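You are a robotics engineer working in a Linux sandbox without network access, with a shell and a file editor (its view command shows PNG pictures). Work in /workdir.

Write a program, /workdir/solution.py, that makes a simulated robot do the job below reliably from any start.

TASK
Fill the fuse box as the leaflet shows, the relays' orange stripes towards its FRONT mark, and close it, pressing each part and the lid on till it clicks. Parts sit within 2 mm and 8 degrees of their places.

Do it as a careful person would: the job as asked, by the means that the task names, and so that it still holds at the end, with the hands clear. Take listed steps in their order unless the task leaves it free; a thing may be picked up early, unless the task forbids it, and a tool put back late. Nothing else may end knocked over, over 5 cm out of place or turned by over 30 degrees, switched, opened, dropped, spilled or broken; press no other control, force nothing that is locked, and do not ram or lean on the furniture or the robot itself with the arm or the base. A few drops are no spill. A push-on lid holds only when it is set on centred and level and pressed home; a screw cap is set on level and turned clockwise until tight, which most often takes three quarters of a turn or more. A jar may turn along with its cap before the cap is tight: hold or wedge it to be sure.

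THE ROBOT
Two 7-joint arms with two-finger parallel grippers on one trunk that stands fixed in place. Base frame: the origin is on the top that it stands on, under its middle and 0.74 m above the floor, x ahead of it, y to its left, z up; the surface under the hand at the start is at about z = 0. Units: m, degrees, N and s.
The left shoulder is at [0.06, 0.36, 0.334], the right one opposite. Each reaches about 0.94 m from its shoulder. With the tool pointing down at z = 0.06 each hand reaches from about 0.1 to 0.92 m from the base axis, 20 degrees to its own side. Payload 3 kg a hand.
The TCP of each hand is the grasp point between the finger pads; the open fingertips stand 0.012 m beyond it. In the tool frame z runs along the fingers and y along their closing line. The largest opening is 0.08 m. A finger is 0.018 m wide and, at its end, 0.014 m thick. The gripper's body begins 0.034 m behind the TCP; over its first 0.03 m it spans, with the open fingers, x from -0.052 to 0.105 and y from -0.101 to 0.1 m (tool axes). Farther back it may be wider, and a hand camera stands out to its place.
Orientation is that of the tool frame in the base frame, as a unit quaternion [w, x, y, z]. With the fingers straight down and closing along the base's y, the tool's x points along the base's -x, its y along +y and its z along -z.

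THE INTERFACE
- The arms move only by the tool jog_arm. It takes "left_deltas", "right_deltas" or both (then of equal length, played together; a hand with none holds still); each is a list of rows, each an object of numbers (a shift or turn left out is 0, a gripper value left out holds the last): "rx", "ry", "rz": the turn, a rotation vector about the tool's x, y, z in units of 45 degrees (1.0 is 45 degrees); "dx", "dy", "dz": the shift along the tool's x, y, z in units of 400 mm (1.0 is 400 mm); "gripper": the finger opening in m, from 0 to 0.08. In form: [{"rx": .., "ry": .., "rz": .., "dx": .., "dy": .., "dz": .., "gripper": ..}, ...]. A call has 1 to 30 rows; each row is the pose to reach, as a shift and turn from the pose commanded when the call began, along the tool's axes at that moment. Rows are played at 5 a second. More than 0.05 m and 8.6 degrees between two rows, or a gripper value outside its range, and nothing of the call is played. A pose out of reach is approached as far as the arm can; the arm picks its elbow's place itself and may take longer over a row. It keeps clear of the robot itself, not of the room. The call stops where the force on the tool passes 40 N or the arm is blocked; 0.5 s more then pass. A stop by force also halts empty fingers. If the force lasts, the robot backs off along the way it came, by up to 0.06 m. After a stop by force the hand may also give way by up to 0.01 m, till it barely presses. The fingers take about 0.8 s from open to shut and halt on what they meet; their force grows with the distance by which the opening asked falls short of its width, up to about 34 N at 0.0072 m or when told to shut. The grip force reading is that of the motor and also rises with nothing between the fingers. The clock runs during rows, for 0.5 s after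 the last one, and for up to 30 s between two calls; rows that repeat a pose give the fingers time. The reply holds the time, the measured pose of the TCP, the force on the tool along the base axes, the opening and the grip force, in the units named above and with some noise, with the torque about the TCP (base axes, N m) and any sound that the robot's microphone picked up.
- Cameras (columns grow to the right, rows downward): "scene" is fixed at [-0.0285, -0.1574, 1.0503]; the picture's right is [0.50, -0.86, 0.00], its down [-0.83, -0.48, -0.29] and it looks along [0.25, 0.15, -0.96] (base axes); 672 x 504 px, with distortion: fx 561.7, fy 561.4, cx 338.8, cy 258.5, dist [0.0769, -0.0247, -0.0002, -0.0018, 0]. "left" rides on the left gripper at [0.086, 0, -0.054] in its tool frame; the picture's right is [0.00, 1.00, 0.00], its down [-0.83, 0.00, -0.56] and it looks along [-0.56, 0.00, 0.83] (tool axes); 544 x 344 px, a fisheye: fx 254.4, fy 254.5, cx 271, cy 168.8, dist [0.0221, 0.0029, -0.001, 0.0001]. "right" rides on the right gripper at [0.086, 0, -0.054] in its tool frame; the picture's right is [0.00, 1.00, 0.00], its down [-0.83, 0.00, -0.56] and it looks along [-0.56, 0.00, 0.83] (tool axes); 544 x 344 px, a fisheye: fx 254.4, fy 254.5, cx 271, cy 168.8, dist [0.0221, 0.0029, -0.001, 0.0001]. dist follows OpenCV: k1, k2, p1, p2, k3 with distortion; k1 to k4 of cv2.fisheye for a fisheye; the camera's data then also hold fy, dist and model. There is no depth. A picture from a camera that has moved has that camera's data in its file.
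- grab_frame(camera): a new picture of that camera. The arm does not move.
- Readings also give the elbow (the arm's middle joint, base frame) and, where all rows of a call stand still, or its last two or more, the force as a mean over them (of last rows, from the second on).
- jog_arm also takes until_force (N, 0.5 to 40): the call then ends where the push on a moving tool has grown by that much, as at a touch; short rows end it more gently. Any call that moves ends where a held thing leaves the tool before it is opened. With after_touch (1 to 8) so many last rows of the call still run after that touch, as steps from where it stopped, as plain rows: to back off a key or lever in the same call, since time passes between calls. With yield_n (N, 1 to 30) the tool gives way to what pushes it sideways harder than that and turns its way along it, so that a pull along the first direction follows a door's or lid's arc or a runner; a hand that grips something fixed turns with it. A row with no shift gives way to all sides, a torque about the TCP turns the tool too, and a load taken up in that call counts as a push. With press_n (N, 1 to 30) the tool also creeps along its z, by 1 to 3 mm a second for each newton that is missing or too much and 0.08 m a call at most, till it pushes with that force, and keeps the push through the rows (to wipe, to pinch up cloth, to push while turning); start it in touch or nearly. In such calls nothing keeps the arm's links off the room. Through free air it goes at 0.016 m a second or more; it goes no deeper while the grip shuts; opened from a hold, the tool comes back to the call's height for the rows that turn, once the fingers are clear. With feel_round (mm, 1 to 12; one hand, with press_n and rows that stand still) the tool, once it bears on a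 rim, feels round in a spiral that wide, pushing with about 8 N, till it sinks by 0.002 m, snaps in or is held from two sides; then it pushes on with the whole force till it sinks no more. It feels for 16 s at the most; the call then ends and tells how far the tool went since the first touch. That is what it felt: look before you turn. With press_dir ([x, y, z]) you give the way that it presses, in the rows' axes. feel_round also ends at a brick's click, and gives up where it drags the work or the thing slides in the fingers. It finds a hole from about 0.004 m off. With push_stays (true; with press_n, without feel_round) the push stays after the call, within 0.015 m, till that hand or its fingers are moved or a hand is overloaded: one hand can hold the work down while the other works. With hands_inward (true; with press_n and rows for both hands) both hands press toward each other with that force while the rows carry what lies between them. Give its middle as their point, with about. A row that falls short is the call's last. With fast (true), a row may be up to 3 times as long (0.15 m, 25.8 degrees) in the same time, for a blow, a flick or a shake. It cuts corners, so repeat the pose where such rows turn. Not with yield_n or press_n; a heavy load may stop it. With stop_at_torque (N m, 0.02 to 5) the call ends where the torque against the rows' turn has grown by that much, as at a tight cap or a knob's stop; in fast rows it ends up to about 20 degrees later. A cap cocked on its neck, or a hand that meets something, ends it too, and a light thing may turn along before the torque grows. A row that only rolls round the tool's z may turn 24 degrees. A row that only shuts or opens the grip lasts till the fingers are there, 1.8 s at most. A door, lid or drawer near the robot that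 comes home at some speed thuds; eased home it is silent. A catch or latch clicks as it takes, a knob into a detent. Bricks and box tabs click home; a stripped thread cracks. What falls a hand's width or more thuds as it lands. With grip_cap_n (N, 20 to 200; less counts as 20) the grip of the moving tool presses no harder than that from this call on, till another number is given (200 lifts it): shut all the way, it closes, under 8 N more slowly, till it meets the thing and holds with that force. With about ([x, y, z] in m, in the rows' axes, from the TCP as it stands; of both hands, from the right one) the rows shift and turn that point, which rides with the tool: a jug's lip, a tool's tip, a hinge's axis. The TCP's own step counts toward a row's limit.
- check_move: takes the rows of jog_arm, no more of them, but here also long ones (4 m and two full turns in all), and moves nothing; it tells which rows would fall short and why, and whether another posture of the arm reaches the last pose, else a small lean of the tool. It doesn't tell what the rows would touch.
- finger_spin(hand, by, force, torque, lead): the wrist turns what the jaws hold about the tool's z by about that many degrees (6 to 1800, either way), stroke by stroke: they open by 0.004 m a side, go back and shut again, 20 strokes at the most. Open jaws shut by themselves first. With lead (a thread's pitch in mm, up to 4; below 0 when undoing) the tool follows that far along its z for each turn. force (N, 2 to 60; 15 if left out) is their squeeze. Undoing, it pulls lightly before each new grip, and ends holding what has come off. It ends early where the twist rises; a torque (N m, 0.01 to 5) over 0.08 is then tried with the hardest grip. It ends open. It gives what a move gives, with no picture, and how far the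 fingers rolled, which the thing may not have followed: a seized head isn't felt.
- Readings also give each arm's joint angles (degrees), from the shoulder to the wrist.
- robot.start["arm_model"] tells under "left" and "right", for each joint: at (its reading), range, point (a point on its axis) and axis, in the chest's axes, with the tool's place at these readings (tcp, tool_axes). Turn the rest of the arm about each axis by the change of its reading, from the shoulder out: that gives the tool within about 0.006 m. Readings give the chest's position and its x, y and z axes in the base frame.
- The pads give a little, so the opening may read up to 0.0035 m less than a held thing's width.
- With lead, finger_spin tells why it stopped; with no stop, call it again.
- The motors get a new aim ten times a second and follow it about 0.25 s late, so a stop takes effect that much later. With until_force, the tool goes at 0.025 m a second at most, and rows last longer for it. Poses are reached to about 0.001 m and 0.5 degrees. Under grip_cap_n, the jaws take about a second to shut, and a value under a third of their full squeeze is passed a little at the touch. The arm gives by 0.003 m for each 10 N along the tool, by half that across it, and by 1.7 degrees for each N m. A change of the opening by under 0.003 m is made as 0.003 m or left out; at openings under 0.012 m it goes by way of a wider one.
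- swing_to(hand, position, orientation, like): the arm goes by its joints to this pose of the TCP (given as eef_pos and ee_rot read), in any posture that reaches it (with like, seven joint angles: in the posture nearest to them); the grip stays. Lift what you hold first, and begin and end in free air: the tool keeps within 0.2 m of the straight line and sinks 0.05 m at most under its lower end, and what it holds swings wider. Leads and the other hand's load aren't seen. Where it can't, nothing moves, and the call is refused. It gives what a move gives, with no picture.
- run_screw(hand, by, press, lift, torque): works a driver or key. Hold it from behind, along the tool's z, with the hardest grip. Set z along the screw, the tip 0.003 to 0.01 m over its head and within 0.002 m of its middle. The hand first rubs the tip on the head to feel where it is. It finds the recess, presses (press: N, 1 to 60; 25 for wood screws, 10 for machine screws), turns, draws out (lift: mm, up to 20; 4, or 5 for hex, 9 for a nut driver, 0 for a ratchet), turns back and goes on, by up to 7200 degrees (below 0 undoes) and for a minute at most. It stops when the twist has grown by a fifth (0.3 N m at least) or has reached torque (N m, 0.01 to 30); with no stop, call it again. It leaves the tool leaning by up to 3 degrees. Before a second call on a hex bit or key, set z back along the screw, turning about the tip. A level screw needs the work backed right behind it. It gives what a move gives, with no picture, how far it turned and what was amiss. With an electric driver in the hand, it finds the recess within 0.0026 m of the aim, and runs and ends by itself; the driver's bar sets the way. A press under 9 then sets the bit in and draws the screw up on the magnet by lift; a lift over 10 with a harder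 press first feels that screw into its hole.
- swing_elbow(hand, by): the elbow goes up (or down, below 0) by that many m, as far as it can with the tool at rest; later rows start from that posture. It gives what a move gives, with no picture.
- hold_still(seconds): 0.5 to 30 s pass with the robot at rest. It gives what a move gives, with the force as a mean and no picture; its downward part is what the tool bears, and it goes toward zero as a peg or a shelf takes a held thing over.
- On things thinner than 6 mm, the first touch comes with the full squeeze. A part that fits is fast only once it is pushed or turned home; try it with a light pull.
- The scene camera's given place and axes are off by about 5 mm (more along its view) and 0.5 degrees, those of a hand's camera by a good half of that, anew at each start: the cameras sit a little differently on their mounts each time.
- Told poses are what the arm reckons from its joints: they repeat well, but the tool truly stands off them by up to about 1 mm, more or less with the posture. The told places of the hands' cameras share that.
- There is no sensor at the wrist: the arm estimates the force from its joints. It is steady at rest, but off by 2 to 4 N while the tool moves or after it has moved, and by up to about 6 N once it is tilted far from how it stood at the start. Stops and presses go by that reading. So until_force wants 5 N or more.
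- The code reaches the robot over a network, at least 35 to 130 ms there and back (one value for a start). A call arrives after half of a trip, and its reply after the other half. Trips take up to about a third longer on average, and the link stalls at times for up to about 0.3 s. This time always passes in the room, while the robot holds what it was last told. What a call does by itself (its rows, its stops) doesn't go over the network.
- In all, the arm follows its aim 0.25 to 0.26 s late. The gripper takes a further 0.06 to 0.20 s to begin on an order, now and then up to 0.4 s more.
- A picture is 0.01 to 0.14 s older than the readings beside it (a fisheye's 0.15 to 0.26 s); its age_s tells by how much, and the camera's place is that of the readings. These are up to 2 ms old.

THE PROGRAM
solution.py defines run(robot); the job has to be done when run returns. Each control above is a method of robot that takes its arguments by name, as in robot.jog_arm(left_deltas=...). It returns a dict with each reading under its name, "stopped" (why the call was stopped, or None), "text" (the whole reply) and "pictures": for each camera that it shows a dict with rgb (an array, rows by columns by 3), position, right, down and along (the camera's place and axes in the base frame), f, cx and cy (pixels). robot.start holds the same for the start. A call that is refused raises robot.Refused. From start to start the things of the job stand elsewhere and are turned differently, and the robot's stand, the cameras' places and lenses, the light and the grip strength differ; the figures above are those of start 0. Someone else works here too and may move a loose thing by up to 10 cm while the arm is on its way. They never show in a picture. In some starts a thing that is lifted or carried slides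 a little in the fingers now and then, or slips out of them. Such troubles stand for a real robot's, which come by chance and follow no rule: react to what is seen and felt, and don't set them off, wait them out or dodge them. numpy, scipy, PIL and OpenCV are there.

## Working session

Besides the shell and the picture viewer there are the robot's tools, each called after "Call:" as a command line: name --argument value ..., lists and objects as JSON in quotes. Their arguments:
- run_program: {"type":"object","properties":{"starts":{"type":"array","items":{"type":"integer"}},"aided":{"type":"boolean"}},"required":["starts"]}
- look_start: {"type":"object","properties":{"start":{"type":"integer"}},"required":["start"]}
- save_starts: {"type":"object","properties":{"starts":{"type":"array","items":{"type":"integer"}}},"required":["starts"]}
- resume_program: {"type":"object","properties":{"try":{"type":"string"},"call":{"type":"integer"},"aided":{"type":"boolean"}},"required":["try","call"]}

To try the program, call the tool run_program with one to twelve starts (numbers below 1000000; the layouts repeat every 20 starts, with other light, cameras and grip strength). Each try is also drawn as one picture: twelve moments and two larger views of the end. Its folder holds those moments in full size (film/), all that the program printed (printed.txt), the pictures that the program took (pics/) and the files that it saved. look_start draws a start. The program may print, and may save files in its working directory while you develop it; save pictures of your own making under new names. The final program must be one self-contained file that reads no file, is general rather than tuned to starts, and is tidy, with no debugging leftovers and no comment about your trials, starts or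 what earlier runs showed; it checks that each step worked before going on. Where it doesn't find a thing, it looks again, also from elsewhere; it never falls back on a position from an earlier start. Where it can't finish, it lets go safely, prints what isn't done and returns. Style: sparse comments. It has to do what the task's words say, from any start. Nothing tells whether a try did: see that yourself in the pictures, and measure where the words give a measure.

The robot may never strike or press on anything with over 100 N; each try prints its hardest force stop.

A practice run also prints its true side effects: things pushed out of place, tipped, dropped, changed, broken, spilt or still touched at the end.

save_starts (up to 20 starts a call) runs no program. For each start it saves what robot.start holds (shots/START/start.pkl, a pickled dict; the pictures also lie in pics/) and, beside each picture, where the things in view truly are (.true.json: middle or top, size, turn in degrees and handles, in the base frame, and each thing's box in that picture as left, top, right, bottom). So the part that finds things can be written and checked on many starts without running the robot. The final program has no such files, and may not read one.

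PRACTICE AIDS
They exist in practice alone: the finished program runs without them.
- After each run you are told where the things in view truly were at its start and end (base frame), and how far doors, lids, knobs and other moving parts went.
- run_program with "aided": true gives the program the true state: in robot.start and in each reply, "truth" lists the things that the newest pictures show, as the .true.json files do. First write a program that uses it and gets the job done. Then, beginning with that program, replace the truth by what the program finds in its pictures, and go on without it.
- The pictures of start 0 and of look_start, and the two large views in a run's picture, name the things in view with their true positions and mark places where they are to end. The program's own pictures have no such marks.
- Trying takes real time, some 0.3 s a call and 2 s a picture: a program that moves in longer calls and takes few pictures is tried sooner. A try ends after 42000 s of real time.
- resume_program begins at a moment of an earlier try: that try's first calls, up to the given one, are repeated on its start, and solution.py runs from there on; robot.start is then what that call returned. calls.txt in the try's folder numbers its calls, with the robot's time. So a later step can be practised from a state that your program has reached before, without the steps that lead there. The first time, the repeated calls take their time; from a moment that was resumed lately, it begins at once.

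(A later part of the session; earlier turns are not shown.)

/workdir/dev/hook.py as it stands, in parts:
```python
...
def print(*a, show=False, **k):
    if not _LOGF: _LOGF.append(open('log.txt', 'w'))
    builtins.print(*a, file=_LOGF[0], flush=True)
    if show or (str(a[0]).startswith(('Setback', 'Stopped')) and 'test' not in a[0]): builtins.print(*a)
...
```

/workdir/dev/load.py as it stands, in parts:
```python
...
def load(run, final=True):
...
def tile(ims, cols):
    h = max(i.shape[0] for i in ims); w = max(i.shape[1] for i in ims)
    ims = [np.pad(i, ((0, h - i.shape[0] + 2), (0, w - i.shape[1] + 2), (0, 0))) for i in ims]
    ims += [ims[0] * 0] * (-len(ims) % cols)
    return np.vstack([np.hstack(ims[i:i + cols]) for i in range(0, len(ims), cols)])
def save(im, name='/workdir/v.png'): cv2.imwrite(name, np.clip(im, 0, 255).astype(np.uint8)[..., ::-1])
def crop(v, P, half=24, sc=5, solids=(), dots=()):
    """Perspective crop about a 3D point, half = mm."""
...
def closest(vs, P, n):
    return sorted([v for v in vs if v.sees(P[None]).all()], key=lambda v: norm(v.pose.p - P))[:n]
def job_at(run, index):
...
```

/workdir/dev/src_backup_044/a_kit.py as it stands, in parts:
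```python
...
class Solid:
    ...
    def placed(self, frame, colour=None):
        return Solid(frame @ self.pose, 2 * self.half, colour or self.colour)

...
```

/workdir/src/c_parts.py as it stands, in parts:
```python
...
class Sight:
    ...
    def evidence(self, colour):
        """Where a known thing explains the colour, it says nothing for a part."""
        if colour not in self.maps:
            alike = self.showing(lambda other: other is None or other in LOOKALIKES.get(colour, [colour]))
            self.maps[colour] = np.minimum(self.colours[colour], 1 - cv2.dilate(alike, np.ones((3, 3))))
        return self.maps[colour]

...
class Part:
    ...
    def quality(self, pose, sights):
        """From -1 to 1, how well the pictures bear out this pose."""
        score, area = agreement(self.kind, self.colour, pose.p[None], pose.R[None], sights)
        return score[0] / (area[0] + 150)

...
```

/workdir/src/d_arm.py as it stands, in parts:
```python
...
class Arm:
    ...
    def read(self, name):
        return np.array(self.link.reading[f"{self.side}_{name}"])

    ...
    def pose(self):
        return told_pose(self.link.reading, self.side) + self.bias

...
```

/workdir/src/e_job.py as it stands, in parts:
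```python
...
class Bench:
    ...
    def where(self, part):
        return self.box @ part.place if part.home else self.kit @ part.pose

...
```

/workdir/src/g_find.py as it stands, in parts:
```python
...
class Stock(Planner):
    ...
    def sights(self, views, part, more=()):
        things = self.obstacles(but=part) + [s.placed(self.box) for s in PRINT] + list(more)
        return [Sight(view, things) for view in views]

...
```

Call:
run_program --starts '[445,444]' --aided true

```text
start 445: the program ran to its end; ended at 2335 s after 1318 calls; force stops 4, the hardest at 40 N; side effects: none; picture: runs/046_start445/film.png
truly, at the start (base frame, m): black cube relay middle [0.297, 0.225, 0.031], turned -90.0 degrees; grey cube relay middle [0.367, 0.225, 0.031], turned -90.0 degrees; black cube relay middle [0.227, 0.225, 0.031], turned -90.0 degrees; blue micro relay middle [0.367, 0.158, 0.031], turned -90.0 degrees; white micro relay middle [0.227, 0.158, 0.031], turned -90.0 degrees; blue micro relay middle [0.297, 0.158, 0.031], turned -90.0 degrees; green cartridge fuse middle [0.432, -0.192, 0.023], turned -90.0 degrees; pink cartridge fuse middle [0.382, -0.17, 0.023], turned -90.0 degrees; yellow cartridge fuse middle [0.432, -0.238, 0.023], turned -90.0 degrees; blue cartridge fuse middle [0.382, -0.26, 0.023], turned -90.0 degrees; red cartridge fuse middle [0.382, -0.215, 0.023], turned -90.0 degrees; red blade fuse middle [0.302, -0.198, 0.023], turned -90.0 degrees; blue blade fuse middle [0.227, -0.234, 0.023], turned -90.0 degrees; orange blade fuse middle [0.302, -0.27, 0.023], turned -90.0 degrees; yellow blade fuse middle [0.227, -0.162, 0.023], turned -90.0 degrees; red blade fuse middle [0.227, -0.27, 0.023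], turned -90.0 degrees
truly, at the end (base frame, m): black cube relay middle [0.298, -0.013, 0.045], turned -90.0 degrees; grey cube relay middle [0.297, 0.031, 0.045], turned -90.0 degrees; black cube relay middle [0.297, 0.075, 0.045], turned -90.0 degrees; blue micro relay middle [0.298, -0.105, 0.045], turned -90.0 degrees; white micro relay middle [0.298, -0.077, 0.045], turned -90.0 degrees; blue micro relay middle [0.298, -0.049, 0.045], turned -90.0 degrees; green cartridge fuse middle [0.256, 0.075, 0.052], turned -90.0 degrees; pink cartridge fuse middle [0.256, 0.032, 0.052], turned -90.0 degrees; yellow cartridge fuse middle [0.257, -0.011, 0.052], turned -90.0 degrees; blue cartridge fuse middle [0.257, -0.054, 0.052], turned -90.0 degrees; red cartridge fuse middle [0.257, -0.097, 0.052], turned -90.0 degrees; red blade fuse middle [0.219, -0.025, 0.049], turned -90.0 degrees; blue blade fuse middle [0.219, -0.106, 0.049], turned -90.0 degrees; orange blade fuse middle [0.219, 0.029, 0.049], turned 90.0 degrees; yellow blade fuse middle [0.219, 0.002, 0.049], turned -90.0 degrees; red blade fuse middle [0.219, 0.083, 0.05], turned -90.0 degrees
TESTDROP black cube relay [124. 318. 115.]
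TESTDROP grey cube relay [115. 323. 115.]
Setback: the grey cube relay does not go in the way it is held.
TESTDROP black cube relay [ 72. 310. 117.]
TESTDROP blue micro relay [148. 289. 115.]
TESTDROP white micro relay [ 97. 326. 115.]
Setback: the white micro relay is not where it was seen.
Setback: the white micro relay is not where it was seen.
TESTDROP blue micro relay [190. 299. 115.]
TESTDROP red cartridge fuse [  54. -296.  101.]
TESTDROP blue blade fuse [  51. -293.  102.]
TESTDROP orange blade fuse [ 187. -301.  101.]
LID [] [255.84 -10.49  -0.  ]
real 2579 cpu 192 views 185

start 444: the program ran to its end; ended at 1978 s after 1117 calls; force stops 3, the hardest at 52 N; side effects: none; picture: runs/046_start444/film.png
truly, at the start (base frame, m): black cube relay middle [0.347, 0.175, 0.031], turned -90.0 degrees; grey cube relay middle [0.417, 0.175, 0.031], turned -90.0 degrees; black cube relay middle [0.277, 0.175, 0.031], turned -90.0 degrees; blue micro relay middle [0.417, 0.108, 0.031], turned -90.0 degrees; white micro relay middle [0.277, 0.108, 0.031], turned -90.0 degrees; blue micro relay middle [0.347, 0.108, 0.031], turned -90.0 degrees; green cartridge fuse middle [0.464, -0.227, 0.018], turned -32.0 degrees; pink cartridge fuse middle [0.432, -0.22, 0.023], turned -90.0 degrees; yellow cartridge fuse middle [0.482, -0.288, 0.023], turned -90.0 degrees; blue cartridge fuse middle [0.432, -0.31, 0.023], turned -90.0 degrees; red cartridge fuse middle [0.432, -0.265, 0.023], turned -90.0 degrees; red blade fuse middle [0.352, -0.248, 0.023], turned -90.0 degrees; blue blade fuse middle [0.277, -0.284, 0.023], turned -90.0 degrees; orange blade fuse middle [0.352, -0.32, 0.023], turned -90.0 degrees; yellow blade fuse middle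 [0.277, -0.212, 0.023], turned -90.0 degrees; red blade fuse middle [0.277, -0.32, 0.023], turned -90.0 degrees
truly, at the end (base frame, m): black cube relay middle [0.347, 0.025, 0.045], turned -90.0 degrees; grey cube relay middle [0.347, -0.019, 0.045], turned -90.0 degrees; black cube relay middle [0.348, -0.063, 0.045], turned -90.0 degrees; blue micro relay middle [0.348, -0.099, 0.045], turned -90.0 degrees; white micro relay middle [0.348, -0.127, 0.045], turned -90.0 degrees; blue micro relay middle [0.348, -0.155, 0.045], turned -89.0 degrees; green cartridge fuse middle [0.306, 0.026, 0.052], turned -90.0 degrees; pink cartridge fuse middle [0.306, -0.018, 0.052], turned -90.0 degrees; yellow cartridge fuse middle [0.307, -0.061, 0.052], turned -90.0 degrees; blue cartridge fuse middle [0.307, -0.104, 0.052], turned -90.0 degrees; red cartridge fuse middle [0.307, -0.147, 0.052], turned -90.0 degrees; red blade fuse middle [0.268, 0.033, 0.049], turned -90.0 degrees; blue blade fuse middle [0.269, -0.156, 0.049], turned -90.0 degrees; orange blade fuse middle [0.269, -0.021, 0.049], turned -90.0 degrees; yellow blade fuse middle [0.269, -0.048, 0.049], turned -90.0 degrees; red blade fuse middle [0.269, -0.075, 0.049], turned -90.0 degrees
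TESTDROP grey cube relay [ 40. 291. 114.]
TESTDROP blue micro relay [186. 298. 115.]
TESTDROP yellow cartridge fuse [  28. -319.  101.]
TESTDROP red blade fuse [  71. -309.  102.]
TESTDROP blue blade fuse [  36. -308.  102.]
TESTDROP brown blade fuse [ 123. -285.  102.]
LID [] [306.34 -60.75  -0.  ]
real 2474 cpu 194 views 146
```

```bash
cd /workdir; grep -E "^PLAN|^find|Setback|TESTDROP|RESULT|^stripe" runs/046_start445/log.txt | cut -c1-170 | head -64; echo; wc -l /tmp/r1.txt; cut -c1-120 /tmp/r1.txt
```

```text
PLAN black cube relay fit right 0.9
stripe [0.86 0.52 0.39 0.48]
TESTDROP black cube relay [124. 318. 115.]
Setback: test drop of the black cube relay.
find black cube relay 4 [3329] (array([124.18, 318.56,  36.  ]), array([-0.,  0.,  1.]), array([ 1., -0.,  0.]))
PLAN black cube relay fit right 0.9
stripe [ 0.42 -0.22 -0.24 -0.14]
RESULT black cube relay right f2.4 t-0.1* e-0.1 HOME
PLAN grey cube relay fit right 0.9
stripe [ 0.81 -0.21 -0.4  -0.3 ]
TESTDROP grey cube relay [115. 323. 115.]
Setback: test drop of the grey cube relay.
find grey cube relay 4 [4682] (array([138.51, 342.83,  14.  ]), array([ 0.99, -0.11, -0.  ]), array([ 0.11,  0.99, -0.  ]))
PLAN grey cube relay pass right 1.8
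stripe [0.42 0.24 0.32 0.93]
stripe [0.74 0.32 0.34 0.36]
Setback: the grey cube relay does not go in the way it is held.
find grey cube relay 4 [9211, 10205] (array([175.01, 210.  ,  48.  ]), array([-0., -0.,  1.]), array([0.5 , 0.87, 0.  ]))
PLAN grey cube relay fit left 1.1
stripe [0.93 0.52 0.43 0.45]
RESULT grey cube relay left f3.9 t0.2* e0.2 HOME
PLAN black cube relay fit right 0.9
stripe [0.79 0.29 0.18 0.34]
TESTDROP black cube relay [ 72. 310. 117.]
Setback: test drop of the black cube relay.
find black cube relay 4 [2892, 3400] (array([ 71.81, 309.2 ,  36.  ]), array([-0., -0.,  1.]), array([ 1.  , -0.01, -0.  ]))
PLAN black cube relay fit right 1.6
stripe [ 0.43 -0.21 -0.24 -0.09]
RESULT black cube relay right f3.5 t-0.1* e-0.1 HOME
PLAN blue micro relay fit right 0.9
stripe [0.88 0.52]
TESTDROP blue micro relay [148. 289. 115.]
Setback: test drop of the blue micro relay.
find blue micro relay 4 [3541, 4024] (array([148.02, 290.07,  36.  ]), array([-0., -0.,  1.]), array([ 1.  , -0.01,  0.  ]))
PLAN blue micro relay fit left 1.3
stripe [0.87 0.51]
RESULT blue micro relay left f3.8 t-0.2* e-0.2 HOME
PLAN white micro relay fit right 1.0
stripe [0.84 0.01]
TESTDROP white micro relay [ 97. 326. 115.]
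Setback: test drop of the white micro relay.
find white micro relay 4 [1067] (array([ 95.  , 327.91,  36.  ]), array([0., 0., 1.]), array([ 1., -0.,  0.]))
PLAN white micro relay fit right 1.7
Setback: the white micro relay is not where it was seen.
find white micro relay 4 [809] (array([ 95.25, 328.57,  36.  ]), array([ 0., -0.,  1.]), array([ 1.,  0., -0.]))
PLAN white micro relay fit right 2.5
Setback: the white micro relay is not where it was seen.
find white micro relay 4 [914] (array([ 95.28, 328.27,  36.  ]), array([ 0., -0.,  1.]), array([ 1., -0.,  0.]))
PLAN white micro relay fit right 2.3
stripe [ 0.23 -0.39]
RESULT white micro relay right f4.0 t-0.4* e-0.4 HOME
PLAN blue micro relay fit left 1.0
stripe [0.88 0.54]
TESTDROP blue micro relay [190. 299. 115.]
Setback: test drop of the blue micro relay.
find blue micro relay 4 [3990] (array([191.88, 365.47,   7.5 ]), array([-0.4 ,  0.92,  0.  ]), array([0.92, 0.4 , 0.  ]))
PLAN blue micro relay pass right 2.6
stripe [0.89 0.56]
stripe [0.84 0.66]
RESULT blue micro relay left f4.1 t0.0* e0.0 HOME
PLAN green cartridge fuse fit right 1.0
RESULT green cartridge fuse right f3.8 t-0.4* e-0.4 HOME
PLAN pink cartridge fuse fit left 1.0
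RESULT pink cartridge fuse left f4.2 t0.0* e0.0 HOME

150 /tmp/r1.txt
0 ok L17 blue cartridge fuse [ 153. -225.   19.] par2.0 14s
1 ok L9 blue blade fuse [  -6. -231.   14.] drl0.7 asl6.1 par3.6 51s
2 ok L16 red cartridge fuse [  96. -189.   18.] pal2.1 15s
3 ok L16 yellow cartridge fuse [ 198. -196.   19.] asr3.7 par1.8 55s
4 ok L14 orange blade fuse [  77. -244.   14.] asl5.3 pal3.6 18s
5 ok L13 green blade fuse [  81. -177.   14.] asl5.3 par3.6 18s
6 ok L8 red blade fuse [  13. -154.   14.] asl5.6 pal3.6 26s
7 ok L18 brown blade fuse [ -60. -189.   14.] asl5.9 par3.6 18s
8 ok L14 blue blade fuse [ -27. -203.   14.] drl1.0 asl5.7 par3.6 56s
9 ok L8 red cartridge fuse [ 104. -223.   18.] par2.4 9s
10 ok L15 yellow cartridge fuse [ 195. -203.   18.] asl3.9 par1.9 61s
11 ok L2 orange blade fuse [  79. -226.   14.] asl6.3 pal4.2 18s
12 ok L12 blue blade fuse [   5. -195.   14.] asl5.9 par3.6 19s
13 ok L17 brown blade fuse [  17. -187.   14.] asl5.5 par3.6 19s
14 ok L3 red blade fuse [  23. -170.   14.] asl6.2 pal3.6 25s
15 ok L18 green blade fuse [  78. -143.   14.] drr0.7 asl6.1 pal3.6 61s
16 ok L10 blue blade fuse [  93. -236.   14.] pal3.6 3s
17 ok L14 green cartridge fuse [ 176. -148.   19.] asl3.5 par2.2 64s
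18 ok L17 red blade fuse [  13. -237.   14.] asl5.3 par3.6 18s
19 ok L11 blue blade fuse [  -3. -236.   14.] drl0.0 asl5.9 par3.6 33s
20 ok L17 blue blade fuse [  21. -228.   14.] pal4.1 1s
21 ok L6 yellow blade fuse [   1. -134.   14.] asl6.1 pal3.6 16s
22 ok L15 pink cartridge fuse [ 114. -183.   18.] pal2.1 12s
23 ok L0 yellow blade fuse [ -36. -127.   14.] drl1.0 asl6.5 par3.6 55s
24 ok L7 blue blade fuse [  15. -225.   14.] asl5.9 pal3.6 17s
25 ok L10 black cube relay [-56. 200.  26.] asr2.5 pal1.6 102s
26 ok L17 yellow cartridge fuse [ 167. -268.   19.] par1.8 6s
27 ok L0 red blade fuse [  21. -152.   14.] asl6.3 pal3.6 15s
28 ok L13 brown blade fuse [   2. -197.   14.] drl0.0 asl5.4 par3.6 54s
29 ok L18 orange blade fuse [  55. -293.    2.] asl5.9 pal3.6 15s
30 ok L2 blue blade fuse [  13. -246.   14.] asl6.4 pal3.9 17s
31 ok L10 white micro relay [-64. 174.  23.] par2.7 14s
32 ok L17 yellow blade fuse [ -55. -135.   14.] drl0.5 drl0.9 asl6.9 par3.6 82s
33 ok L17 yellow blade fuse [  12. -148.   14.] asl6.1 par3.6 17s
34 ok L1 brown blade fuse [  -3. -206.   14.] drl0.0 pal4.4 37s
35 ok L2 blue blade fuse [  82. -246.   14.] asl5.7 pal3.9 16s
36 ok L7 blue blade fuse [  17. -203.   14.] drl0.0 asl6.1 pal3.6 56s
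37 ok L3 red blade fuse [  -6. -290.    2.] drl0.1 asl5.9 par3.6 35s
38 ok L4 blue cartridge fuse [  97. -284.    7.] asl3.7 par1.8 104s
39 ok L19 orange blade fuse [  50. -296.    2.] drl1.0 asl6.7 par3.6 39s
40 ok L11 red blade fuse [   6. -247.   14.] asl5.5 par3.6 14s
41 ok L13 green blade fuse [  28. -167.   14.] asl5.7 par3.6 19s
42 ok L1 blue blade fuse [  16. -191.   14.] drl0.2 asl5.9 pal3.6 57s
43 ok L10 blue micro relay [ 60. 140.  23.] asr2.9 par1.7 152s
44 ok L13 blue cartridge fuse [ 153. -257.   18.] par2.2 9s
45 ok L18 orange blade fuse [  58. -288.    2.] asl5.9 pal3.6 13s
46 ok L10 white micro relay [-61. 136.  23.] par2.9 2s
47 ok L1 green blade fuse [  26. -170.   14.] drl0.0 asl5.3 par3.6 53s
48 ok L2 yellow blade fuse [ -67. -159.   14.] drl0.4 drl0.5 asl6.8 pal4.2 85s
49 ok L0 yellow blade fuse [ -53. -177.   14.] drl0.5 asl5.8 par3.6 39s
50 ok L15 brown blade fuse [ -53. -197.   14.] asl6.4 par3.6 14s
51 ok L7 red cartridge fuse [  88. -178.   19.] pal1.8 12s
52 ok L19 yellow blade fuse [   4. -151.   14.] drl0.0 asl5.9 par3.6 44s
53 ok L15 red blade fuse [ -45. -305.    2.] asl6.4 par3.6 11s
54 ok L6 orange blade fuse [  78. -227.   14.] asl5.3 pal3.6 18s
55 ok L19 brown blade fuse [  13. -165.   14.] drl0.6 asl5.3 par3.6 59s
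56 ok L7 grey cube relay [133. 199.  26.] asr2.5 par1.6 126s
57 ok L1 blue blade fuse [  13. -235.   14.] asl5.7 pal3.6 15s
58 ok L10 brown blade fuse [   9. -186.   14.] asl5.9 par3.6 12s
59 ok L15 green blade fuse [  79. -121.   14.] drl0.7 asl6.0 par3.6 48s
60 ok L3 black cube relay [ 78. 265.  26.] par1.9 17s
61 ok L8 green blade fuse [  89. -160.   14.] par4.2 7s
62 ok L8 green blade fuse [  76. -182.   14.] drl0.0 asr5.6 par3.6 48s
63 ok L9 blue blade fuse [ -58. -223.   14.] drl0.8 asl7.2 par3.6 34s
64 ok L10 orange blade fuse [  19. -244.   14.] asl5.7 pal3.6 16s
65 ok L3 orange blade fuse [  17. -230.   14.] asl5.9 pal3.6 15s
66 ok L18 red blade fuse [ -20. -290.    2.] pal6.1 1s
67 ok L15 blue micro relay [149. 161.  23.] par1.7 9s
68 ok L9 brown blade fuse [ -61. -222.   14.] drl0.8 drl0.8 asl7.4 par3.6 58s
69 ok L1 orange blade fuse [  44. -289.    2.] drl0.0 pal3.9 30s
70 ok L12 red blade fuse [  10. -268.   14.] asl5.3 pal3.6 14s
71 ok L19 orange blade fuse [  77. -267.   14.] asl5.9 par3.6 14s
72 ok L19 black cube relay [-68. 230.  26.] par2.3 6s
73 ok L16 red cartridge fuse [ 106. -189.   19.] par1.9 11s
74 ok L3 orange blade fuse [  31. -288.    2.] asl6.4 pal3.6 17s
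75 ok L13 green cartridge fuse [ 218. -196.   19.] asl3.9 pal1.8 57s
76 ok L11 blue blade fuse [  -8. -240.   14.] pal3.9 2s
77 ok L1 orange blade fuse [  68. -246.   14.] pal4.0 1s
78 ok L14 blue blade fuse [  -7. -206.   14.] drl0.5 drl0.0 asl6.0 par3.7 71s
79 ok L2 white micro relay [ -7. 193.  20.] asr3.7 pal1.8 60s
80 ok L18 grey cube relay [147. 221.  26.] pal1.6 9s
81 ok L1 yellow cartridge fuse [ 210. -247.   18.] pal1.9 9s
82 ok L14 brown blade fuse [  -1. -191.   14.] asl5.4 par3.6 13s
83 ok L14 blue micro relay [ 66. 148.  23.] par1.7 17s
84 ok L13 brown blade fuse [ -66. -211.   14.] drl0.9 pal4.7 26s
85 ok L14 blue blade fuse [   4. -218.   14.] asl5.9 pal3.6 15s
86 ok L19 pink cartridge fuse [ 109. -142.   18.] pal2.3 11s
87 ok L12 green blade fuse [   9. -153.   14.] asl6.0 par3.6 13s
88 ok L10 red blade fuse [ -41. -293.    2.] asl5.9 pal3.6 13s
89 ok L17 green blade fuse [  78. -148.   14.] asl5.4 par3.6 19s
90 ok L13 red blade fuse [ -60. -242.   14.] drl0.8 asl7.3 pal3.6 38s
91 ok L14 brown blade fuse [  -7. -204.   14.] asl5.9 par3.6 16s
92 ok L8 white micro relay [-63. 177.  23.] asr2.8 par1.7 70s
93 ok L19 orange blade fuse [  14. -246.   14.] asl5.9 par3.6 12s
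94 ok L0 green blade fuse [  70. -145.   14.] par3.9 8s
95 ok L8 brown blade fuse [ -48. -170.   14.] asl6.2 par3.6 17s
96 ok L16 red blade fuse [ -59. -258.   14.] pal4.4 2s
97 ok L2 blue blade fuse [  90. -208.   14.] asl5.6 pal3.9 17s
98 ok L6 brown blade fuse [ -68. -167.   14.] asl6.4 par3.6 15s
99 ok L19 orange blade fuse [  81. -266.   14.] asl5.9 par3.6 14s
100 ok L15 yellow blade fuse [  17. -139.   14.] drl1.1 asl5.9 par3.6 63s
101 ok L6 red blade fuse [  16. -153.   14.] asl5.9 pal3.6 24s
102 ok L8 yellow blade fuse [ -72. -171.   14.] asl5.7 par3.6 13s
103 ok L11 yellow cartridge fuse [ 204. -261.   19.] asl3.1 par2.2 33s
104 ok L14 red blade fuse [ -10. -242.   14.] asl6.4 par3.6 17s
105 ok L5 blue blade fuse [ -61. -233.   14.] asl6.2 par3.6 11s
106 ok L10 blue micro relay [ 17. 186.  23.] par1.7 15s
107 ok L2 blue blade fuse [  75. -238.   14.] asl5.7 pal3.9 17s
108 ok L0 yellow blade fuse [  -6. -169.   14.] drl0.8 drl0.3 asl5.9 par3.6 90s
109 ok L11 brown blade fuse [ -60. -189.   14.] pal4.3 7s
110 ok L11 orange blade fuse [  12. -258.   14.] asl5.3 par3.6 15s
111 ok L9 green cartridge fuse [ 155. -215.   19.] asl3.6 pal1.8 80s
112 ok L3 brown blade fuse [  12. -175.   14.] drl0.3 pal4.0 37s
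113 ok L5 green cartridge fuse [ 155. -200.   19.] asl2.8 pal1.8 86s
114 ok L3 green cartridge fuse [ 157. -138.   18.] pal2.1 10s
115 ok L12 yellow blade fuse [ -61. -137.   14.] drl0.0 asl5.9 pal3.6 48s
116 ok L4 brown blade fuse [   1. -197.   14.] asl5.9 par3.6 13s
117 ok L2 green cartridge fuse [ 158. -159.   18.] pal2.2 13s
118 ok L7 blue blade fuse [  -3. -236.   14.] drl0.0 asl5.3 par3.6 38s
119 ok L8 red blade fuse [   4. -257.   14.] asl5.9 par3.6 16s
120 ok L6 blue micro relay [  9. 202.  20.] asr2.7 par1.7 88s
121 ok L5 red cartridge fuse [  98. -221.   18.] pal2.5 13s
122 ok L17 pink cartridge fuse [ 167. -140.   19.] pal2.5 5s
123 ok L0 blue micro relay [ 40. 133.  20.] asr3.4 par1.7 105s
124 ok L17 green blade fuse [  23. -167.   14.] asl6.1 par3.6 13s
125 ok L9 orange blade fuse [  17. -285.    2.] drl0.6 pal3.7 29s
126 ok L6 blue blade fuse [   1. -235.   14.] pal3.9 1s
127 ok L10 yellow cartridge fuse [ 213. -238.   18.] asl3.5 pal1.9 40s
128 ok L14 blue blade fuse [  64. -242.   14.] drl0.8 asl5.3 pal3.6 52s
129 ok L11 yellow cartridge fuse [ 208. -253.   19.] par1.9 6s
130 ok L14 white micro relay [-61. 190.  20.] asr2.6 par1.7 67s
131 ok L9 yellow blade fuse [ -59. -168.   14.] drl0.1 asl5.4 par3.6 41s
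132 ok L17 green blade fuse [  78. -180.   14.] pal4.4 8s
133 ok L10 orange blade fuse [  47. -297.    2.] pal3.6 2s
134 ok L15 orange blade fuse [  84. -254.   14.] pal3.6 2s
135 ok L9 red cartridge fuse [  84. -206.   18.] asl2.8 par1.9 77s
136 ok L19 white micro relay [-57. 198.  20.] asr3.8 par1.7 70s
137 ok L9 red cartridge fuse [ 107. -225.   18.] par2.4 11s
138 ok L12 green blade fuse [  87. -168.   14.] asl5.9 par3.6 20s
139 ok L8 yellow blade fuse [ -72. -157.   14.] pal3.7 6s
140 ok L12 yellow blade fuse [   2. -130.   14.] asl5.5 pal3.6 15s
141 ok L7 blue blade fuse [  -0. -185.   14.] asl5.3 par3.6 12s
142 ok L0 blue micro relay [151. 158.  20.] par1.7 5s
143 ok L18 blue blade fuse [  -7. -205.   14.] drl0.5 asr5.3 par3.6 52s
144 ok L6 blue micro relay [ 69. 191.  20.] asr2.9 pal1.7 97s
145 ok L10 blue cartridge fuse [ 157. -250.   19.] par1.9 13s
146 ok L17 red blade fuse [  58. -210.   14.] drl0.7 asl5.3 pal3.6 57s
147 ok L1 green blade fuse [   9. -164.   14.] asl6.0 par3.6 19s
148 ok L1 orange blade fuse [  10. -291.    2.] drl0.0 pal4.5 28s
149 ok L6 blue cartridge fuse [ 164. -252.   18.] pal2.1 6s
```

View /workdir/runs/046_start445/film.png

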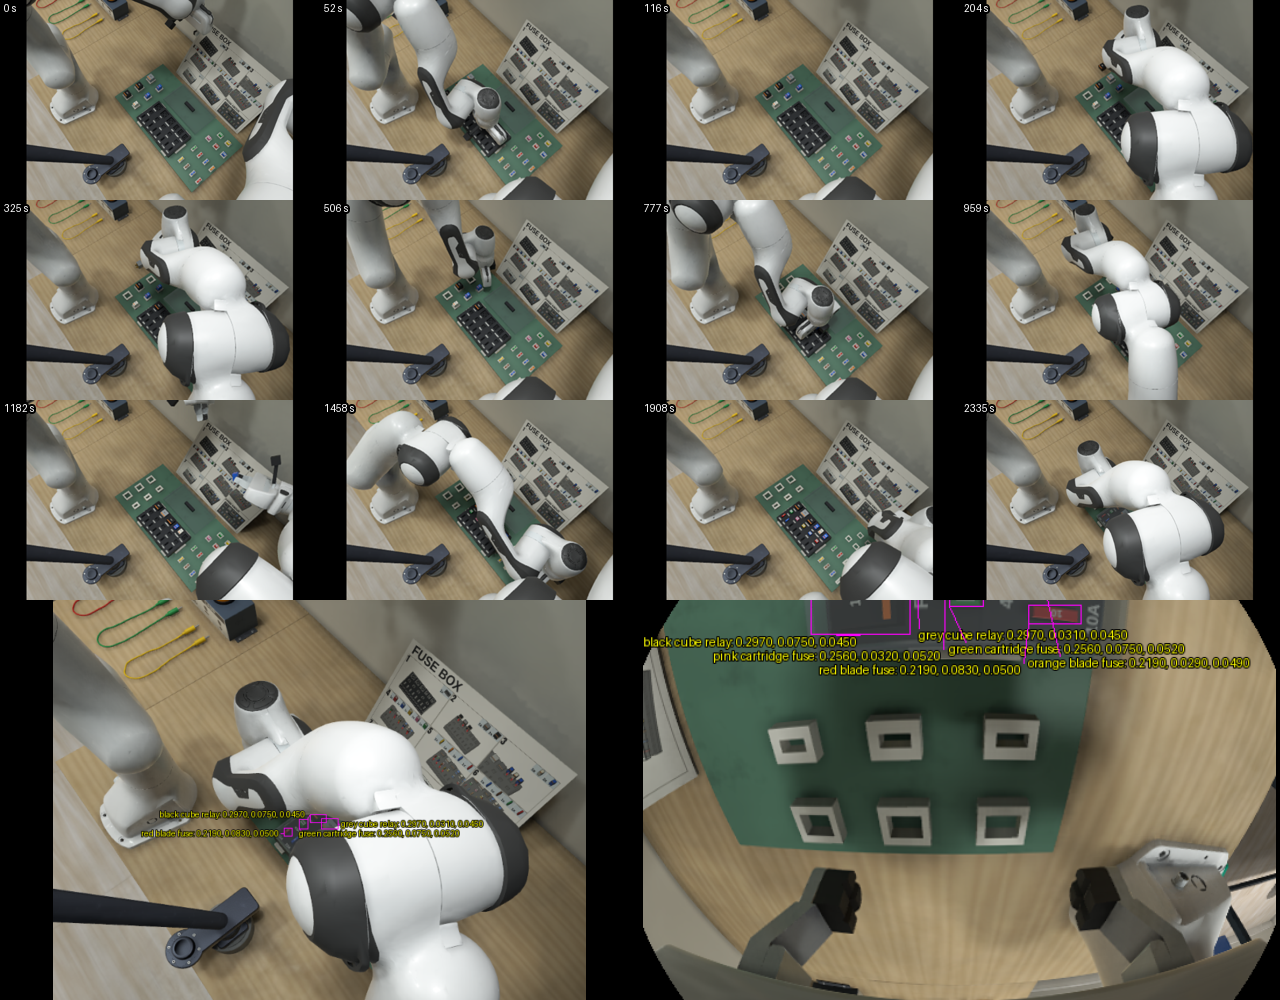

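```bash
cd /workdir; grep -E "RESULT" runs/046_start445/log.txt | tail -10; grep -E "^measure white|^first|view " runs/046_start445/log.txt | grep -B3 "measure white" | cut -c1-160; python - <<'EOF'
import pickle
L=pickle.load(open('/workdir/runs/046_start445/log.pkl','rb'))
for e in L['views'][-1]['truth']: print(e['name'], e['centre'], e.get('tilt'))
EOF
```

```text
RESULT red cartridge fuse left f-0.1 t-0.2* e-0.2 HOME
RESULT red blade fuse left f3.7 t0.5* e0.5 HOME
RESULT blue blade fuse right f3.4 t-0.1* e-0.1 HOME
RESULT orange blade fuse left f5.8 t2.2 t2.1 t0.4* e0.4 HOME
RESULT yellow blade fuse left f4.0 t3.1 t2.0 t0.4* e0.4 HOME
RESULT red blade fuse left f3.8 t2.3 t0.3* e0.3 HOME
RESULT green blade fuse left f3.9 t2.2 t-0.1* e-0.1 HOME
RESULT brown blade fuse left f2.4 t0.3* e0.3 HOME
RESULT blue blade fuse left f4.0 t2.6 t2.2 t0.4* e0.4 HOME
RESULT black lid right f0.3 t0.2* e0.2 HOME
  464 view 71
  467 view 72
first 0.62
measure white micro relay flat q0.82 rough [1.1 0.1 0. ] [-0.   0.   3.9] fine [ 1.  -0.6  0. ] [-0.   0.   0.1]
--
  506 view 78
  509 view 79
first -0.29
measure white micro relay flat q-0.07 rough [-0.1 -0.6 -0. ] [ 0.   0.  -4.1] fine [-0.1 -0.2 -0. ] [ 0.   0.  -0.7]
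--
  539 view 85
  542 view 86
first -0.30
measure white micro relay flat q-0.12 rough [-0.2 -0.7 -0. ] [-0.   0.  -4.7] fine [ 0.  -0.5 -0. ] [ 0.   0.  -1.1]
--
  572 view 92
  575 view 93
first -0.05
measure white micro relay flat q0.21 rough [ 0.  -1.1 -0. ] [-0.  -0.   0.2] fine [ 0.  -0.9 -0. ] [-0.  -0.  -0.2]
black cube relay [0.298, -0.013, 0.045] 0
grey cube relay [0.297, 0.031, 0.045] 0
black cube relay [0.297, 0.075, 0.045] 0
blue micro relay [0.298, -0.105, 0.045] 0
white micro relay [0.298, -0.077, 0.045] 0
blue micro relay [0.298, -0.049, 0.045] 0
green cartridge fuse [0.256, 0.075, 0.052] 0
pink cartridge fuse [0.256, 0.032, 0.052] 0
yellow cartridge fuse [0.257, -0.011, 0.052] 0
blue cartridge fuse [0.257, -0.054, 0.052] 0
red cartridge fuse [0.257, -0.097, 0.052] 0
red blade fuse [0.219, -0.025, 0.049] 1
blue blade fuse [0.219, -0.106, 0.049] 0
orange blade fuse [0.219, 0.029, 0.049] 1
yellow blade fuse [0.219, 0.002, 0.049] 1
red blade fuse [0.219, 0.083, 0.05] 4
```

```bash
cd /workdir; python - <<'EOF'
import pickle,glob,collections
C=collections.Counter()
for f in sorted(glob.glob('/workdir/runs/0[2-4]*/log.pkl')):
    try: L=pickle.load(open(f,'rb'))
    except Exception as e: continue
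    last={}
    for v in L['views']:
        for e in v['truth'] or []:
            if 'fuse' in e['name'] or 'relay' in e['name']:
                if 0.043<e['centre'][2]<0.0535: last[(e['name'],round(e['centre'][1]*50))]=(e['centre'],e.get('tilt'))
    for k,(c,t) in last.items():
        C[(k[0].split()[1],t)]+=1
        if t and t>2: print(f.split('/')[-2],k,c,t)
print(sorted(C.items()))
EOF
awk '/PLAN red blade fuse fit/{f=1} f{print; n++} /RESULT red blade/{exit}' runs/046_start445/log.txt | cut -c1-150 | tail -22
```

```text
023_start205 ('blue micro relay', -2) [0.297, -0.044, 0.05] 5
023_start205 ('white micro relay', -4) [0.298, -0.072, 0.049] 5
023_start205 ('blue micro relay', -5) [0.299, -0.1, 0.047] 5
023_start205 ('blue blade fuse', 3) [0.22, 0.058, 0.053] 14
023_start205 ('black cube relay', 0) [0.296, -0.008, 0.052] 5
043_start374 ('black cube relay', -1) [0.406, -0.028, 0.051] 90
043_start402 ('blue micro relay', 5) [0.337, 0.094, 0.048] 90
046_start444 ('green cartridge fuse', 1) [0.306, 0.026, 0.052] 180
046_start445 ('red blade fuse', 4) [0.219, 0.083, 0.05] 4
[(('blade', 0), 51), (('blade', 1), 121), (('blade', 2), 1), (('blade', 4), 1), (('blade', 14), 1), (('cartridge', 0), 208), (('cartridge', 180), 1), (('cube', 0), 126), (('cube', 5), 1), (('cube', 90), 1), (('micro', 0), 115), (('micro', 5), 3), (('micro', 90), 1)]
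  875 1538s l jog11 p[ 228.2 -270.7   40.7] r[ 0.1 29.8  0.3] F[-1  1  0] w12.9 J[72 48 -4 90 36 59 46]  
  876 1539s l jog2 p[ 228.2 -270.8   40.7] r[ 0.1 29.8  0.3] F[-1  1  1] w4.2 J[72 48 -4 90 36 59 46]  
held [-3.33  0.    8.13] [  0.  -29.8   0. ]
  877 1541s l jog9 p[ 228.4 -270.5   53.7] r[ 0.1 29.8  0.3] F[-2  2 -2] w4.2 J[72 47 -4 90 36 60 46]  
CHECK 49 insert call 877
  878 1543s l jog6 p[ 228.6 -270.5  104.2] r[ 0.1 29.8  0.3] F[-1  2 -1] w4.2 J[72 42 -4 92 34 63 49]  
  880 1547s l jog15 p[218.5  83.  103.5] r[-0.3 29.7  0.5] F[-1  2  1] w4.2 J[ 62   1 -10 157  33  46  24]  
  881 1548s l jog2 p[218.5  82.9  85.3] r[-0.2 29.7  0.3] F[-1  1  1] w4.2 J[ 62   5 -10 157  36  44  21]  
  882 view 132
insert red blade fuse left labels 23 [ 0.8   0.34 -0.13] [ 1.2   0.22 -0.13] [ 0.02 -0.03  0.05]
slide 0.6
  883 1550s l jog2 p[219.   83.5  81. ] r[-0.3 29.7  0.5] F[-1  2  1] w4.2 J[ 62   5  -9 156  37  43  20]  
  884 1552s l jog9 p[219.2  83.6  73.1] r[-0.2 29.7  0.3] F[-1  2  6] w4.2 J[ 62   7  -9 156  38  42  19]  
offer (0, 0) 6.8
  885 1554s l jog6 p[219.6  83.8  70.3] r[-0.5 29.7  0.3] F[-1  1 17] w4.2 J[ 62   8  -9 156  39  42  18]  
pressed 4.0 False
  886 1556s l jog7 p[218.9  82.9  89.9] r[-0.2 29.7  0.5] F[-1  3 -1] w12.9 J[ 61   4  -9 157  35  44  22]  
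  887 1558s l jog2 p[218.9  82.8  89.8] r[-0.2 29.7  0.5] F[-1  3 -1] w0.0 J[ 61   4  -9 157  35  44  22]  
  888 1559s l jog2 p[217.   83.2  91.4] r[-0.2 29.7  0.5] F[0 2 0] w0.0 J[ 61   3  -9 157  35  44  22]  
  889 1561s l jog11 p[216.4  83.4  76.9] r[-0.2 29.7  0.5] F[-2  1  8] w0.0 J[ 61   6  -8 156  37  43  20]  
  890 1563s l jog6 p[217.6  83.9  73.7] r[-0.5 29.5  0.3] F[-4  1 30] w0.0 J[ 61   7  -8 156  38  42  19]  ['heard: snap']
RESULT red blade fuse left f3.7 t0.5* e0.5 HOME
```

```bash
cd /workdir; cat > dev/x.py <<'EOF'
exec(open('dev/load.py').read())
L,vs=load('046_start445')
k=[i for i,s in enumerate(L['states']) if 'white' in s['tag']]; print([(i,L['states'][i]['tag']) for i in k])
j=job_at('046_start445',k[2]); p=j.parts[4]; P=j.where(p)
ims=[];ev=[]
for i in (78,79,85,86,92,93):
    v=vs[i]; s=j.sights([v],p)[0]
    ims.append(crop(v,P@p.kind.body.pose.p,32,3,[p.kind.body.placed(P)]))
    rgb=v.rgb; e=s.evidence('white'); v.rgb=np.dstack([127+127*e]*3).astype(np.float32); ev.append(crop(v,P@p.kind.body.pose.p,32,3)); v.rgb=rgb
    print(i,p.quality(P,[s]))
save(tile(ims+ev,6))
EOF
python dev/x.py
```

```text
[(22, 'advance white micro relay'), (23, 'search white micro relay'), (24, 'advance white micro relay'), (25, 'search white micro relay'), (26, 'advance white micro relay'), (27, 'search white micro relay'), (28, 'advance white micro relay')]
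78 -0.29119307237456726
79 0.1518470998562746
85 -0.30002325429860893
86 0.0830017851823252
92 -0.036290722450108205
93 0.25561559213220353
```

```bash
cd /workdir; cp v.png v1.png; grep -nE "green cart|view " runs/046_start444/log.txt | grep -B2 -A2 "green cart" | cut -c1-200; grep -h "^find green cart" runs/*/log.txt | cut -c1-170 | sort | uniq | head -20; grep -l "^find green cart" runs/*/log.txt | wc -l
```

```text
63:  86 view 19
65:  89 view 20
66:find green cartridge fuse 12 [3177] (array([ 164.66, -157.87,   18.  ]), array([0.54, 0.84, 0.  ]), array([ 0.,  0., -1.]))
71:  93 view 21
74:  96 view 22
--
377:  337 view 54
386:  343 view 55
405:CHECK 19 advance green cartridge fuse call 355
406:PLAN green cartridge fuse aside left 3.1
410:  360 view 56
413:  363 view 57
415:measure green cartridge fuse flat q0.59 rough [3.7 2.7 0. ] [-0.   0.  -4.1] fine [1.9 2.  0. ] [ 0.  -0.   0.5]
426:CHECK 20 advance green cartridge fuse call 373
427:PLAN green cartridge fuse pass left 1.9
432:  379 view 58
435:  382 view 59
437:measure green cartridge fuse flat q0.70 rough [ 0.3 -1.3 -0. ] [-0.  -0.  -2.3] fine [-0.1 -0.1 -0. ] [-0.  -0.   0.5]
450:  395 view 60
452:  397 view 61
453:measure green cartridge fuse  q-0.19 rough [ 0.8  2.2 -1.9] [-1.3  3.6  3.8] fine [-0.   1.5 -0.8] [-2.4 -0.6 -0.3]
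471:  413 view 62
472:measure green cartridge fuse flat q0.52 rough [ 2.2 -3.7  0. ] [-0.  -0.  -7.7] fine [ 0.2 -1.9 -0. ] [-0.  -0.  -7.2]
479:  419 view 63
480:insert green cartridge fuse right labels 18 [-0.38 -0.7   0.11] [0.55 0.29 0.11] [ 0.   -0.04  0.25]
502:RESULT green cartridge fuse right f-0.2 t-0.3 t-0.2 t-0.4 t-0.4 t-0.4 t-0.1 e-0.1 HOME
513:  448 view 64
516:  451 view 65
find green cartridge fuse 12 [3108] (array([ 148.75, -165.82,   18.  ]), array([-0.95, -0.31,  0.  ]), array([ 0., -0., -1.]))
find green cartridge fuse 12 [3140] (array([ 152.95, -175.91,   18.  ]), array([-0.54, -0.84, -0.  ]), array([ 0.,  0., -1.]))
find green cartridge fuse 12 [3177] (array([ 164.66, -157.87,   18.  ]), array([0.54, 0.84, 0.  ]), array([ 0.,  0., -1.]))
find green cartridge fuse 12 [3208] (array([ 151.79, -176.84,   18.  ]), array([-0.54, -0.84,  0.  ]), array([ 0., -0., -1.]))
find green cartridge fuse 12 [3283] (array([ 151.68, -176.88,   18.  ]), array([-0.55, -0.84,  0.  ]), array([ 0., -0., -1.]))
find green cartridge fuse 12 [3438] (array([ 148.18, -166.08,   18.  ]), array([-0.95, -0.31,  0.  ]), array([ 0., -0., -1.]))
find green cartridge fuse 12 [3483] (array([ 154.3 , -191.81,   18.  ]), array([-0.31,  0.95,  0.  ]), array([-0.,  0., -1.]))
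find green cartridge fuse 12 [3623] (array([ 154.56, -191.18,   18.  ]), array([-0.31,  0.95, -0.  ]), array([-0., -0., -1.]))
8
```

View /workdir/v.png

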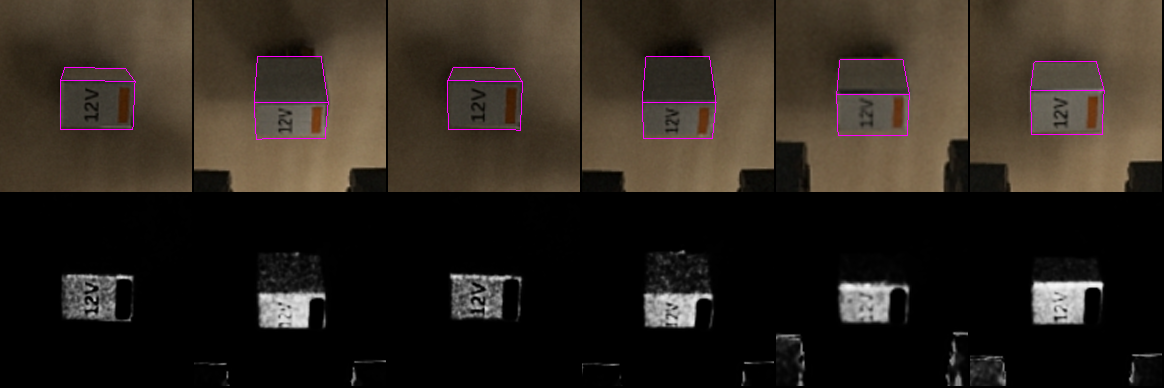

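```bash
cd /workdir; grep -h "^RESULT" runs/0[2-4]*/log.txt | grep HOME | grep -v '\*' | head; grep -h "^RESULT" runs/0[2-4]*/log.txt | grep -c HOME; cat > dev/x.py <<'EOF'
exec(open('dev/load.py').read())
L,vs=load('046_start444')
j=job_at('046_start444',19); p=j.parts[6]; P=j.where(p); c=P@p.kind.body.pose.p
near=closest(vs[L['first']:21],c,6)
ims=[crop(v,c,24,4,[p.kind.body.placed(P)]) for v in near]
ims+=[crop(vs[i],c,24,4) for i in (56,57)]
j2=job_at('046_start444',20); c2=j2.where(j2.parts[6])@p.kind.body.pose.p
ims+=[crop(vs[i],c2,24,4) for i in (58,59)]
ims+=[crop(vs[i],vs[i].tool@(0,0,d),24,4) for i,d in ((61,42),(62,12))]
print([v.index for v in near])
save(tile(ims,6))
EOF
python dev/x.py
```

```text
RESULT red blade fuse left f5.9 t3.4 t2.6 t2.2 e0.4 HOME
RESULT orange blade fuse left f5.9 t3.9 t2.8 t2.3 e0.1 HOME
RESULT red blade fuse left f5.9 t2.4 t2.1 t2.1 e0.3 HOME
RESULT yellow cartridge fuse right f0.1 t0.0 t0.2 t-0.1 t-0.1 t0.0 t0.1 e0.1 HOME
RESULT green cartridge fuse right f-0.2 t-0.3 t-0.2 t-0.4 t-0.4 t-0.4 t-0.1 e-0.1 HOME
717
[13, 17, 15, 16, 9, 11]
```

View /workdir/v.png

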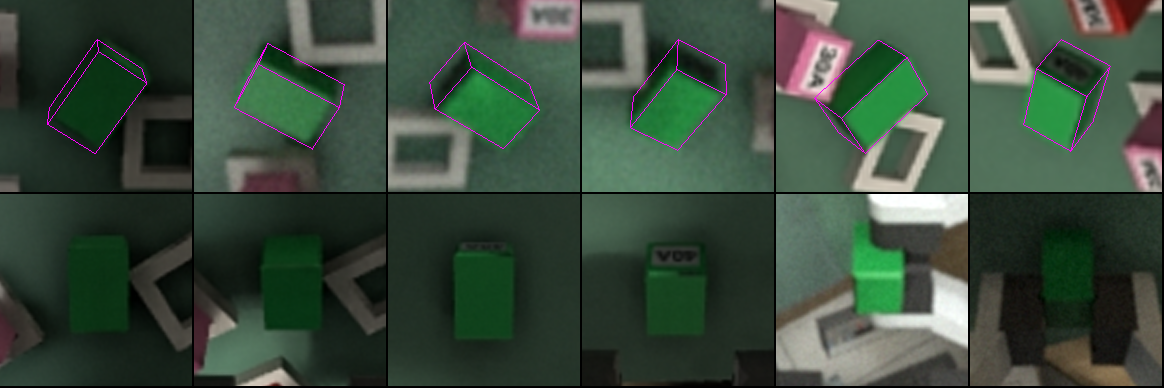

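```bash
cd /workdir; for f in runs/0[2-4]*/log.txt; do grep -H "^RESULT" $f | grep HOME | grep -v '\*'; done; f=$(grep -l "RESULT yellow cartridge fuse right f0.1 t0.0 t0.2" runs/0*/log.txt); grep -E "yellow cart|TESTDROP yellow" $f | cut -c1-170; grep -B14 "RESULT yellow cartridge fuse right f0.1 t0.0 t0.2" $f | cut -c1-170; for f in $(grep -l "RESULT red blade fuse left f5.9 t3.4 t2.6 t2.2 e0.4" runs/0*/log.txt); do grep -B3 "RESULT red blade fuse left f5.9 t3.4 t2.6 t2.2 e0.4" $f | cut -c1-170; done
```

```text
runs/024_start205/log.txt:RESULT red blade fuse left f5.9 t3.4 t2.6 t2.2 e0.4 HOME
runs/027_start335/log.txt:RESULT orange blade fuse left f5.9 t3.9 t2.8 t2.3 e0.1 HOME
runs/031_start320/log.txt:RESULT red blade fuse left f5.9 t2.4 t2.1 t2.1 e0.3 HOME
runs/045_start430/log.txt:RESULT yellow cartridge fuse right f0.1 t0.0 t0.2 t-0.1 t-0.1 t0.0 t0.1 e0.1 HOME
runs/046_start444/log.txt:RESULT green cartridge fuse right f-0.2 t-0.3 t-0.2 t-0.4 t-0.4 t-0.4 t-0.1 e-0.1 HOME
CHECK 19 advance yellow cartridge fuse call 336
PLAN yellow cartridge fuse fit right 1.0
measure yellow cartridge fuse flat q0.46 rough [-0.8  0.2 -0. ] [-0.  -0.   4.1] fine [-0.5 -0.3 -0. ] [-0.  0.  0.]
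CHECK 21 search yellow cartridge fuse call 354
measure yellow cartridge fuse  q0.38 rough [ 1.1 -0.8  1.2] [ 0.4  1.2 -0.6] fine [ 0.6 -0.3 -0.8] [-1.6 -1.3 -0.4]
find yellow cartridge fuse 4 [1359, 973] (array([ 177.09, -229.02,   12.  ]), array([ 0.,  0., -1.]), array([ 1.  , -0.06, -0.  ]))
CHECK 22 advance yellow cartridge fuse call 371
PLAN yellow cartridge fuse pass left 1.7
measure yellow cartridge fuse flat q0.51 rough [1.3 1.  0. ] [ 0.  -0.   0.5] fine [0.7 1.3 0. ] [ 0.  -0.   2.1]
measure yellow cartridge fuse  q0.31 rough [ 6.8 -1.7  1.6] [-4.3  0.2 13.7] fine [ 6.5 -3.4  1.4] [-4.8  1.2 16.8]
measure yellow cartridge fuse flat q0.31 rough [ 1.  -0.4 -0. ] [-0.  -0.   0.2] fine [ 0.7 -0.8 -0. ] [ 0.  -0.  -4.1]
insert yellow cartridge fuse right labels 22 [-0.27 -0.61  0.11] [-0.08 -0.69  0.11] [0.02 0.   0.12]
RESULT yellow cartridge fuse right f0.1 t0.0 t0.2 t-0.1 t-0.1 t0.0 t0.1 e0.1 HOME
  424 740s r jog2 p[305.4  89.7  84.1] r[-0.3  0.4 90.2] F[ 1  0 -1] w0.0 J[ 51  20   9 134  -8  26 -23]  
  425 742s r jog2 p[305.2  91.1  83.1] r[-0.3  0.4 90.2] F[ 0 -1  0] w0.0 J[ 51  21   9 134  -8  26 -23]  
  426 744s r jog7 p[305.3  91.9  75.7] r[-0.1  0.1 90. ] F[1 0 6] w0.0 J[ 52  22   9 134  -8  25 -23]  
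  427 745s r jog6 p[305.3  91.8  75.6] r[-0.1 -0.3 90.2] F[-1 -2 26] w0.0 J[ 52  22   9 134  -8  24 -22]  
  428 749s r jog15 p[304.7  91.8  75.9] r[-0.3  0.3 90.2] F[0 0 7] w0.0 J[ 51  22   9 134  -8  25 -22]  
  429 751s r jog6 p[304.8  91.8  75.8] r[-0.1 -0.1 90.2] F[-3 -4 27] w0.0 J[ 51  22   9 134  -9  25 -22]  
  430 754s r jog15 p[304.9  92.3  75.6] r[-0.1  0.1 90.2] F[-1  2  6] w0.0 J[ 51  22  10 134  -9  25 -22]  
  431 756s r jog6 p[304.8  92.3  75.5] r[-0.1 -0.1 90.2] F[-1 -1 26] w0.0 J[ 51  22  10 134  -9  25 -22]  
  432 760s r jog15 p[305.3  92.5  75.5] r[-0.1 -0.1 90.2] F[ 0  2 19] w0.0 J[ 51  22  10 134  -9  25 -22]  
  433 761s r jog6 p[305.3  92.5  75.5] r[-0.1 -0.1 90.2] F[-2 -2 29] w0.0 J[ 51  22  10 134  -9  25 -22]  
  434 765s r jog15 p[303.7  93.1  75.8] r[-0.1  0.1 90.2] F[0 2 6] w0.0 J[ 51  22  10 134  -9  25 -22]  
  435 768s r jog12 p[303.7  93.   75.6] r[-0.1 -0.3 90.2] F[-3  2 26] w0.0 J[ 51  22  10 134  -9  24 -22]  
  436 772s r jog15 p[304.5  93.2  75.7] r[ 0.  -0.1 90.1] F[-1  1 13] w0.0 J[ 50  22  10 134  -9  25 -22]  
  437 774s r jog10 p[304.5  93.1  75.7] r[-0.1 -0.3 90.2] F[-1 -1 31] w0.0 J[ 50  22  10 134 -10  24 -22]  
RESULT yellow cartridge fuse right f0.1 t0.0 t0.2 t-0.1 t-0.1 t0.0 t0.1 e0.1 HOME
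  910 1455s l jog8 p[217.3 -25.8  72.2] r[ -1.3   0.7 179.9] F[-5  6 33] w0.3 J[ 38  13  25 152 -22  16 -96]  
  911 1459s l jog15 p[217.9 -27.1  70.6] r[ -0.7   0.5 179.8] F[-3  3 21] w0.3 J[ 38  14  25 152 -22  16 -96]  ['heard: snap']
  912 1461s l jog8 p[217.8 -26.8  70.4] r[ -1.1   1.1 179.6] F[-2  3 35] w0.3 J[ 38  14  25 152 -23  16 -96]  
RESULT red blade fuse left f5.9 t3.4 t2.6 t2.2 e0.4 HOME
```

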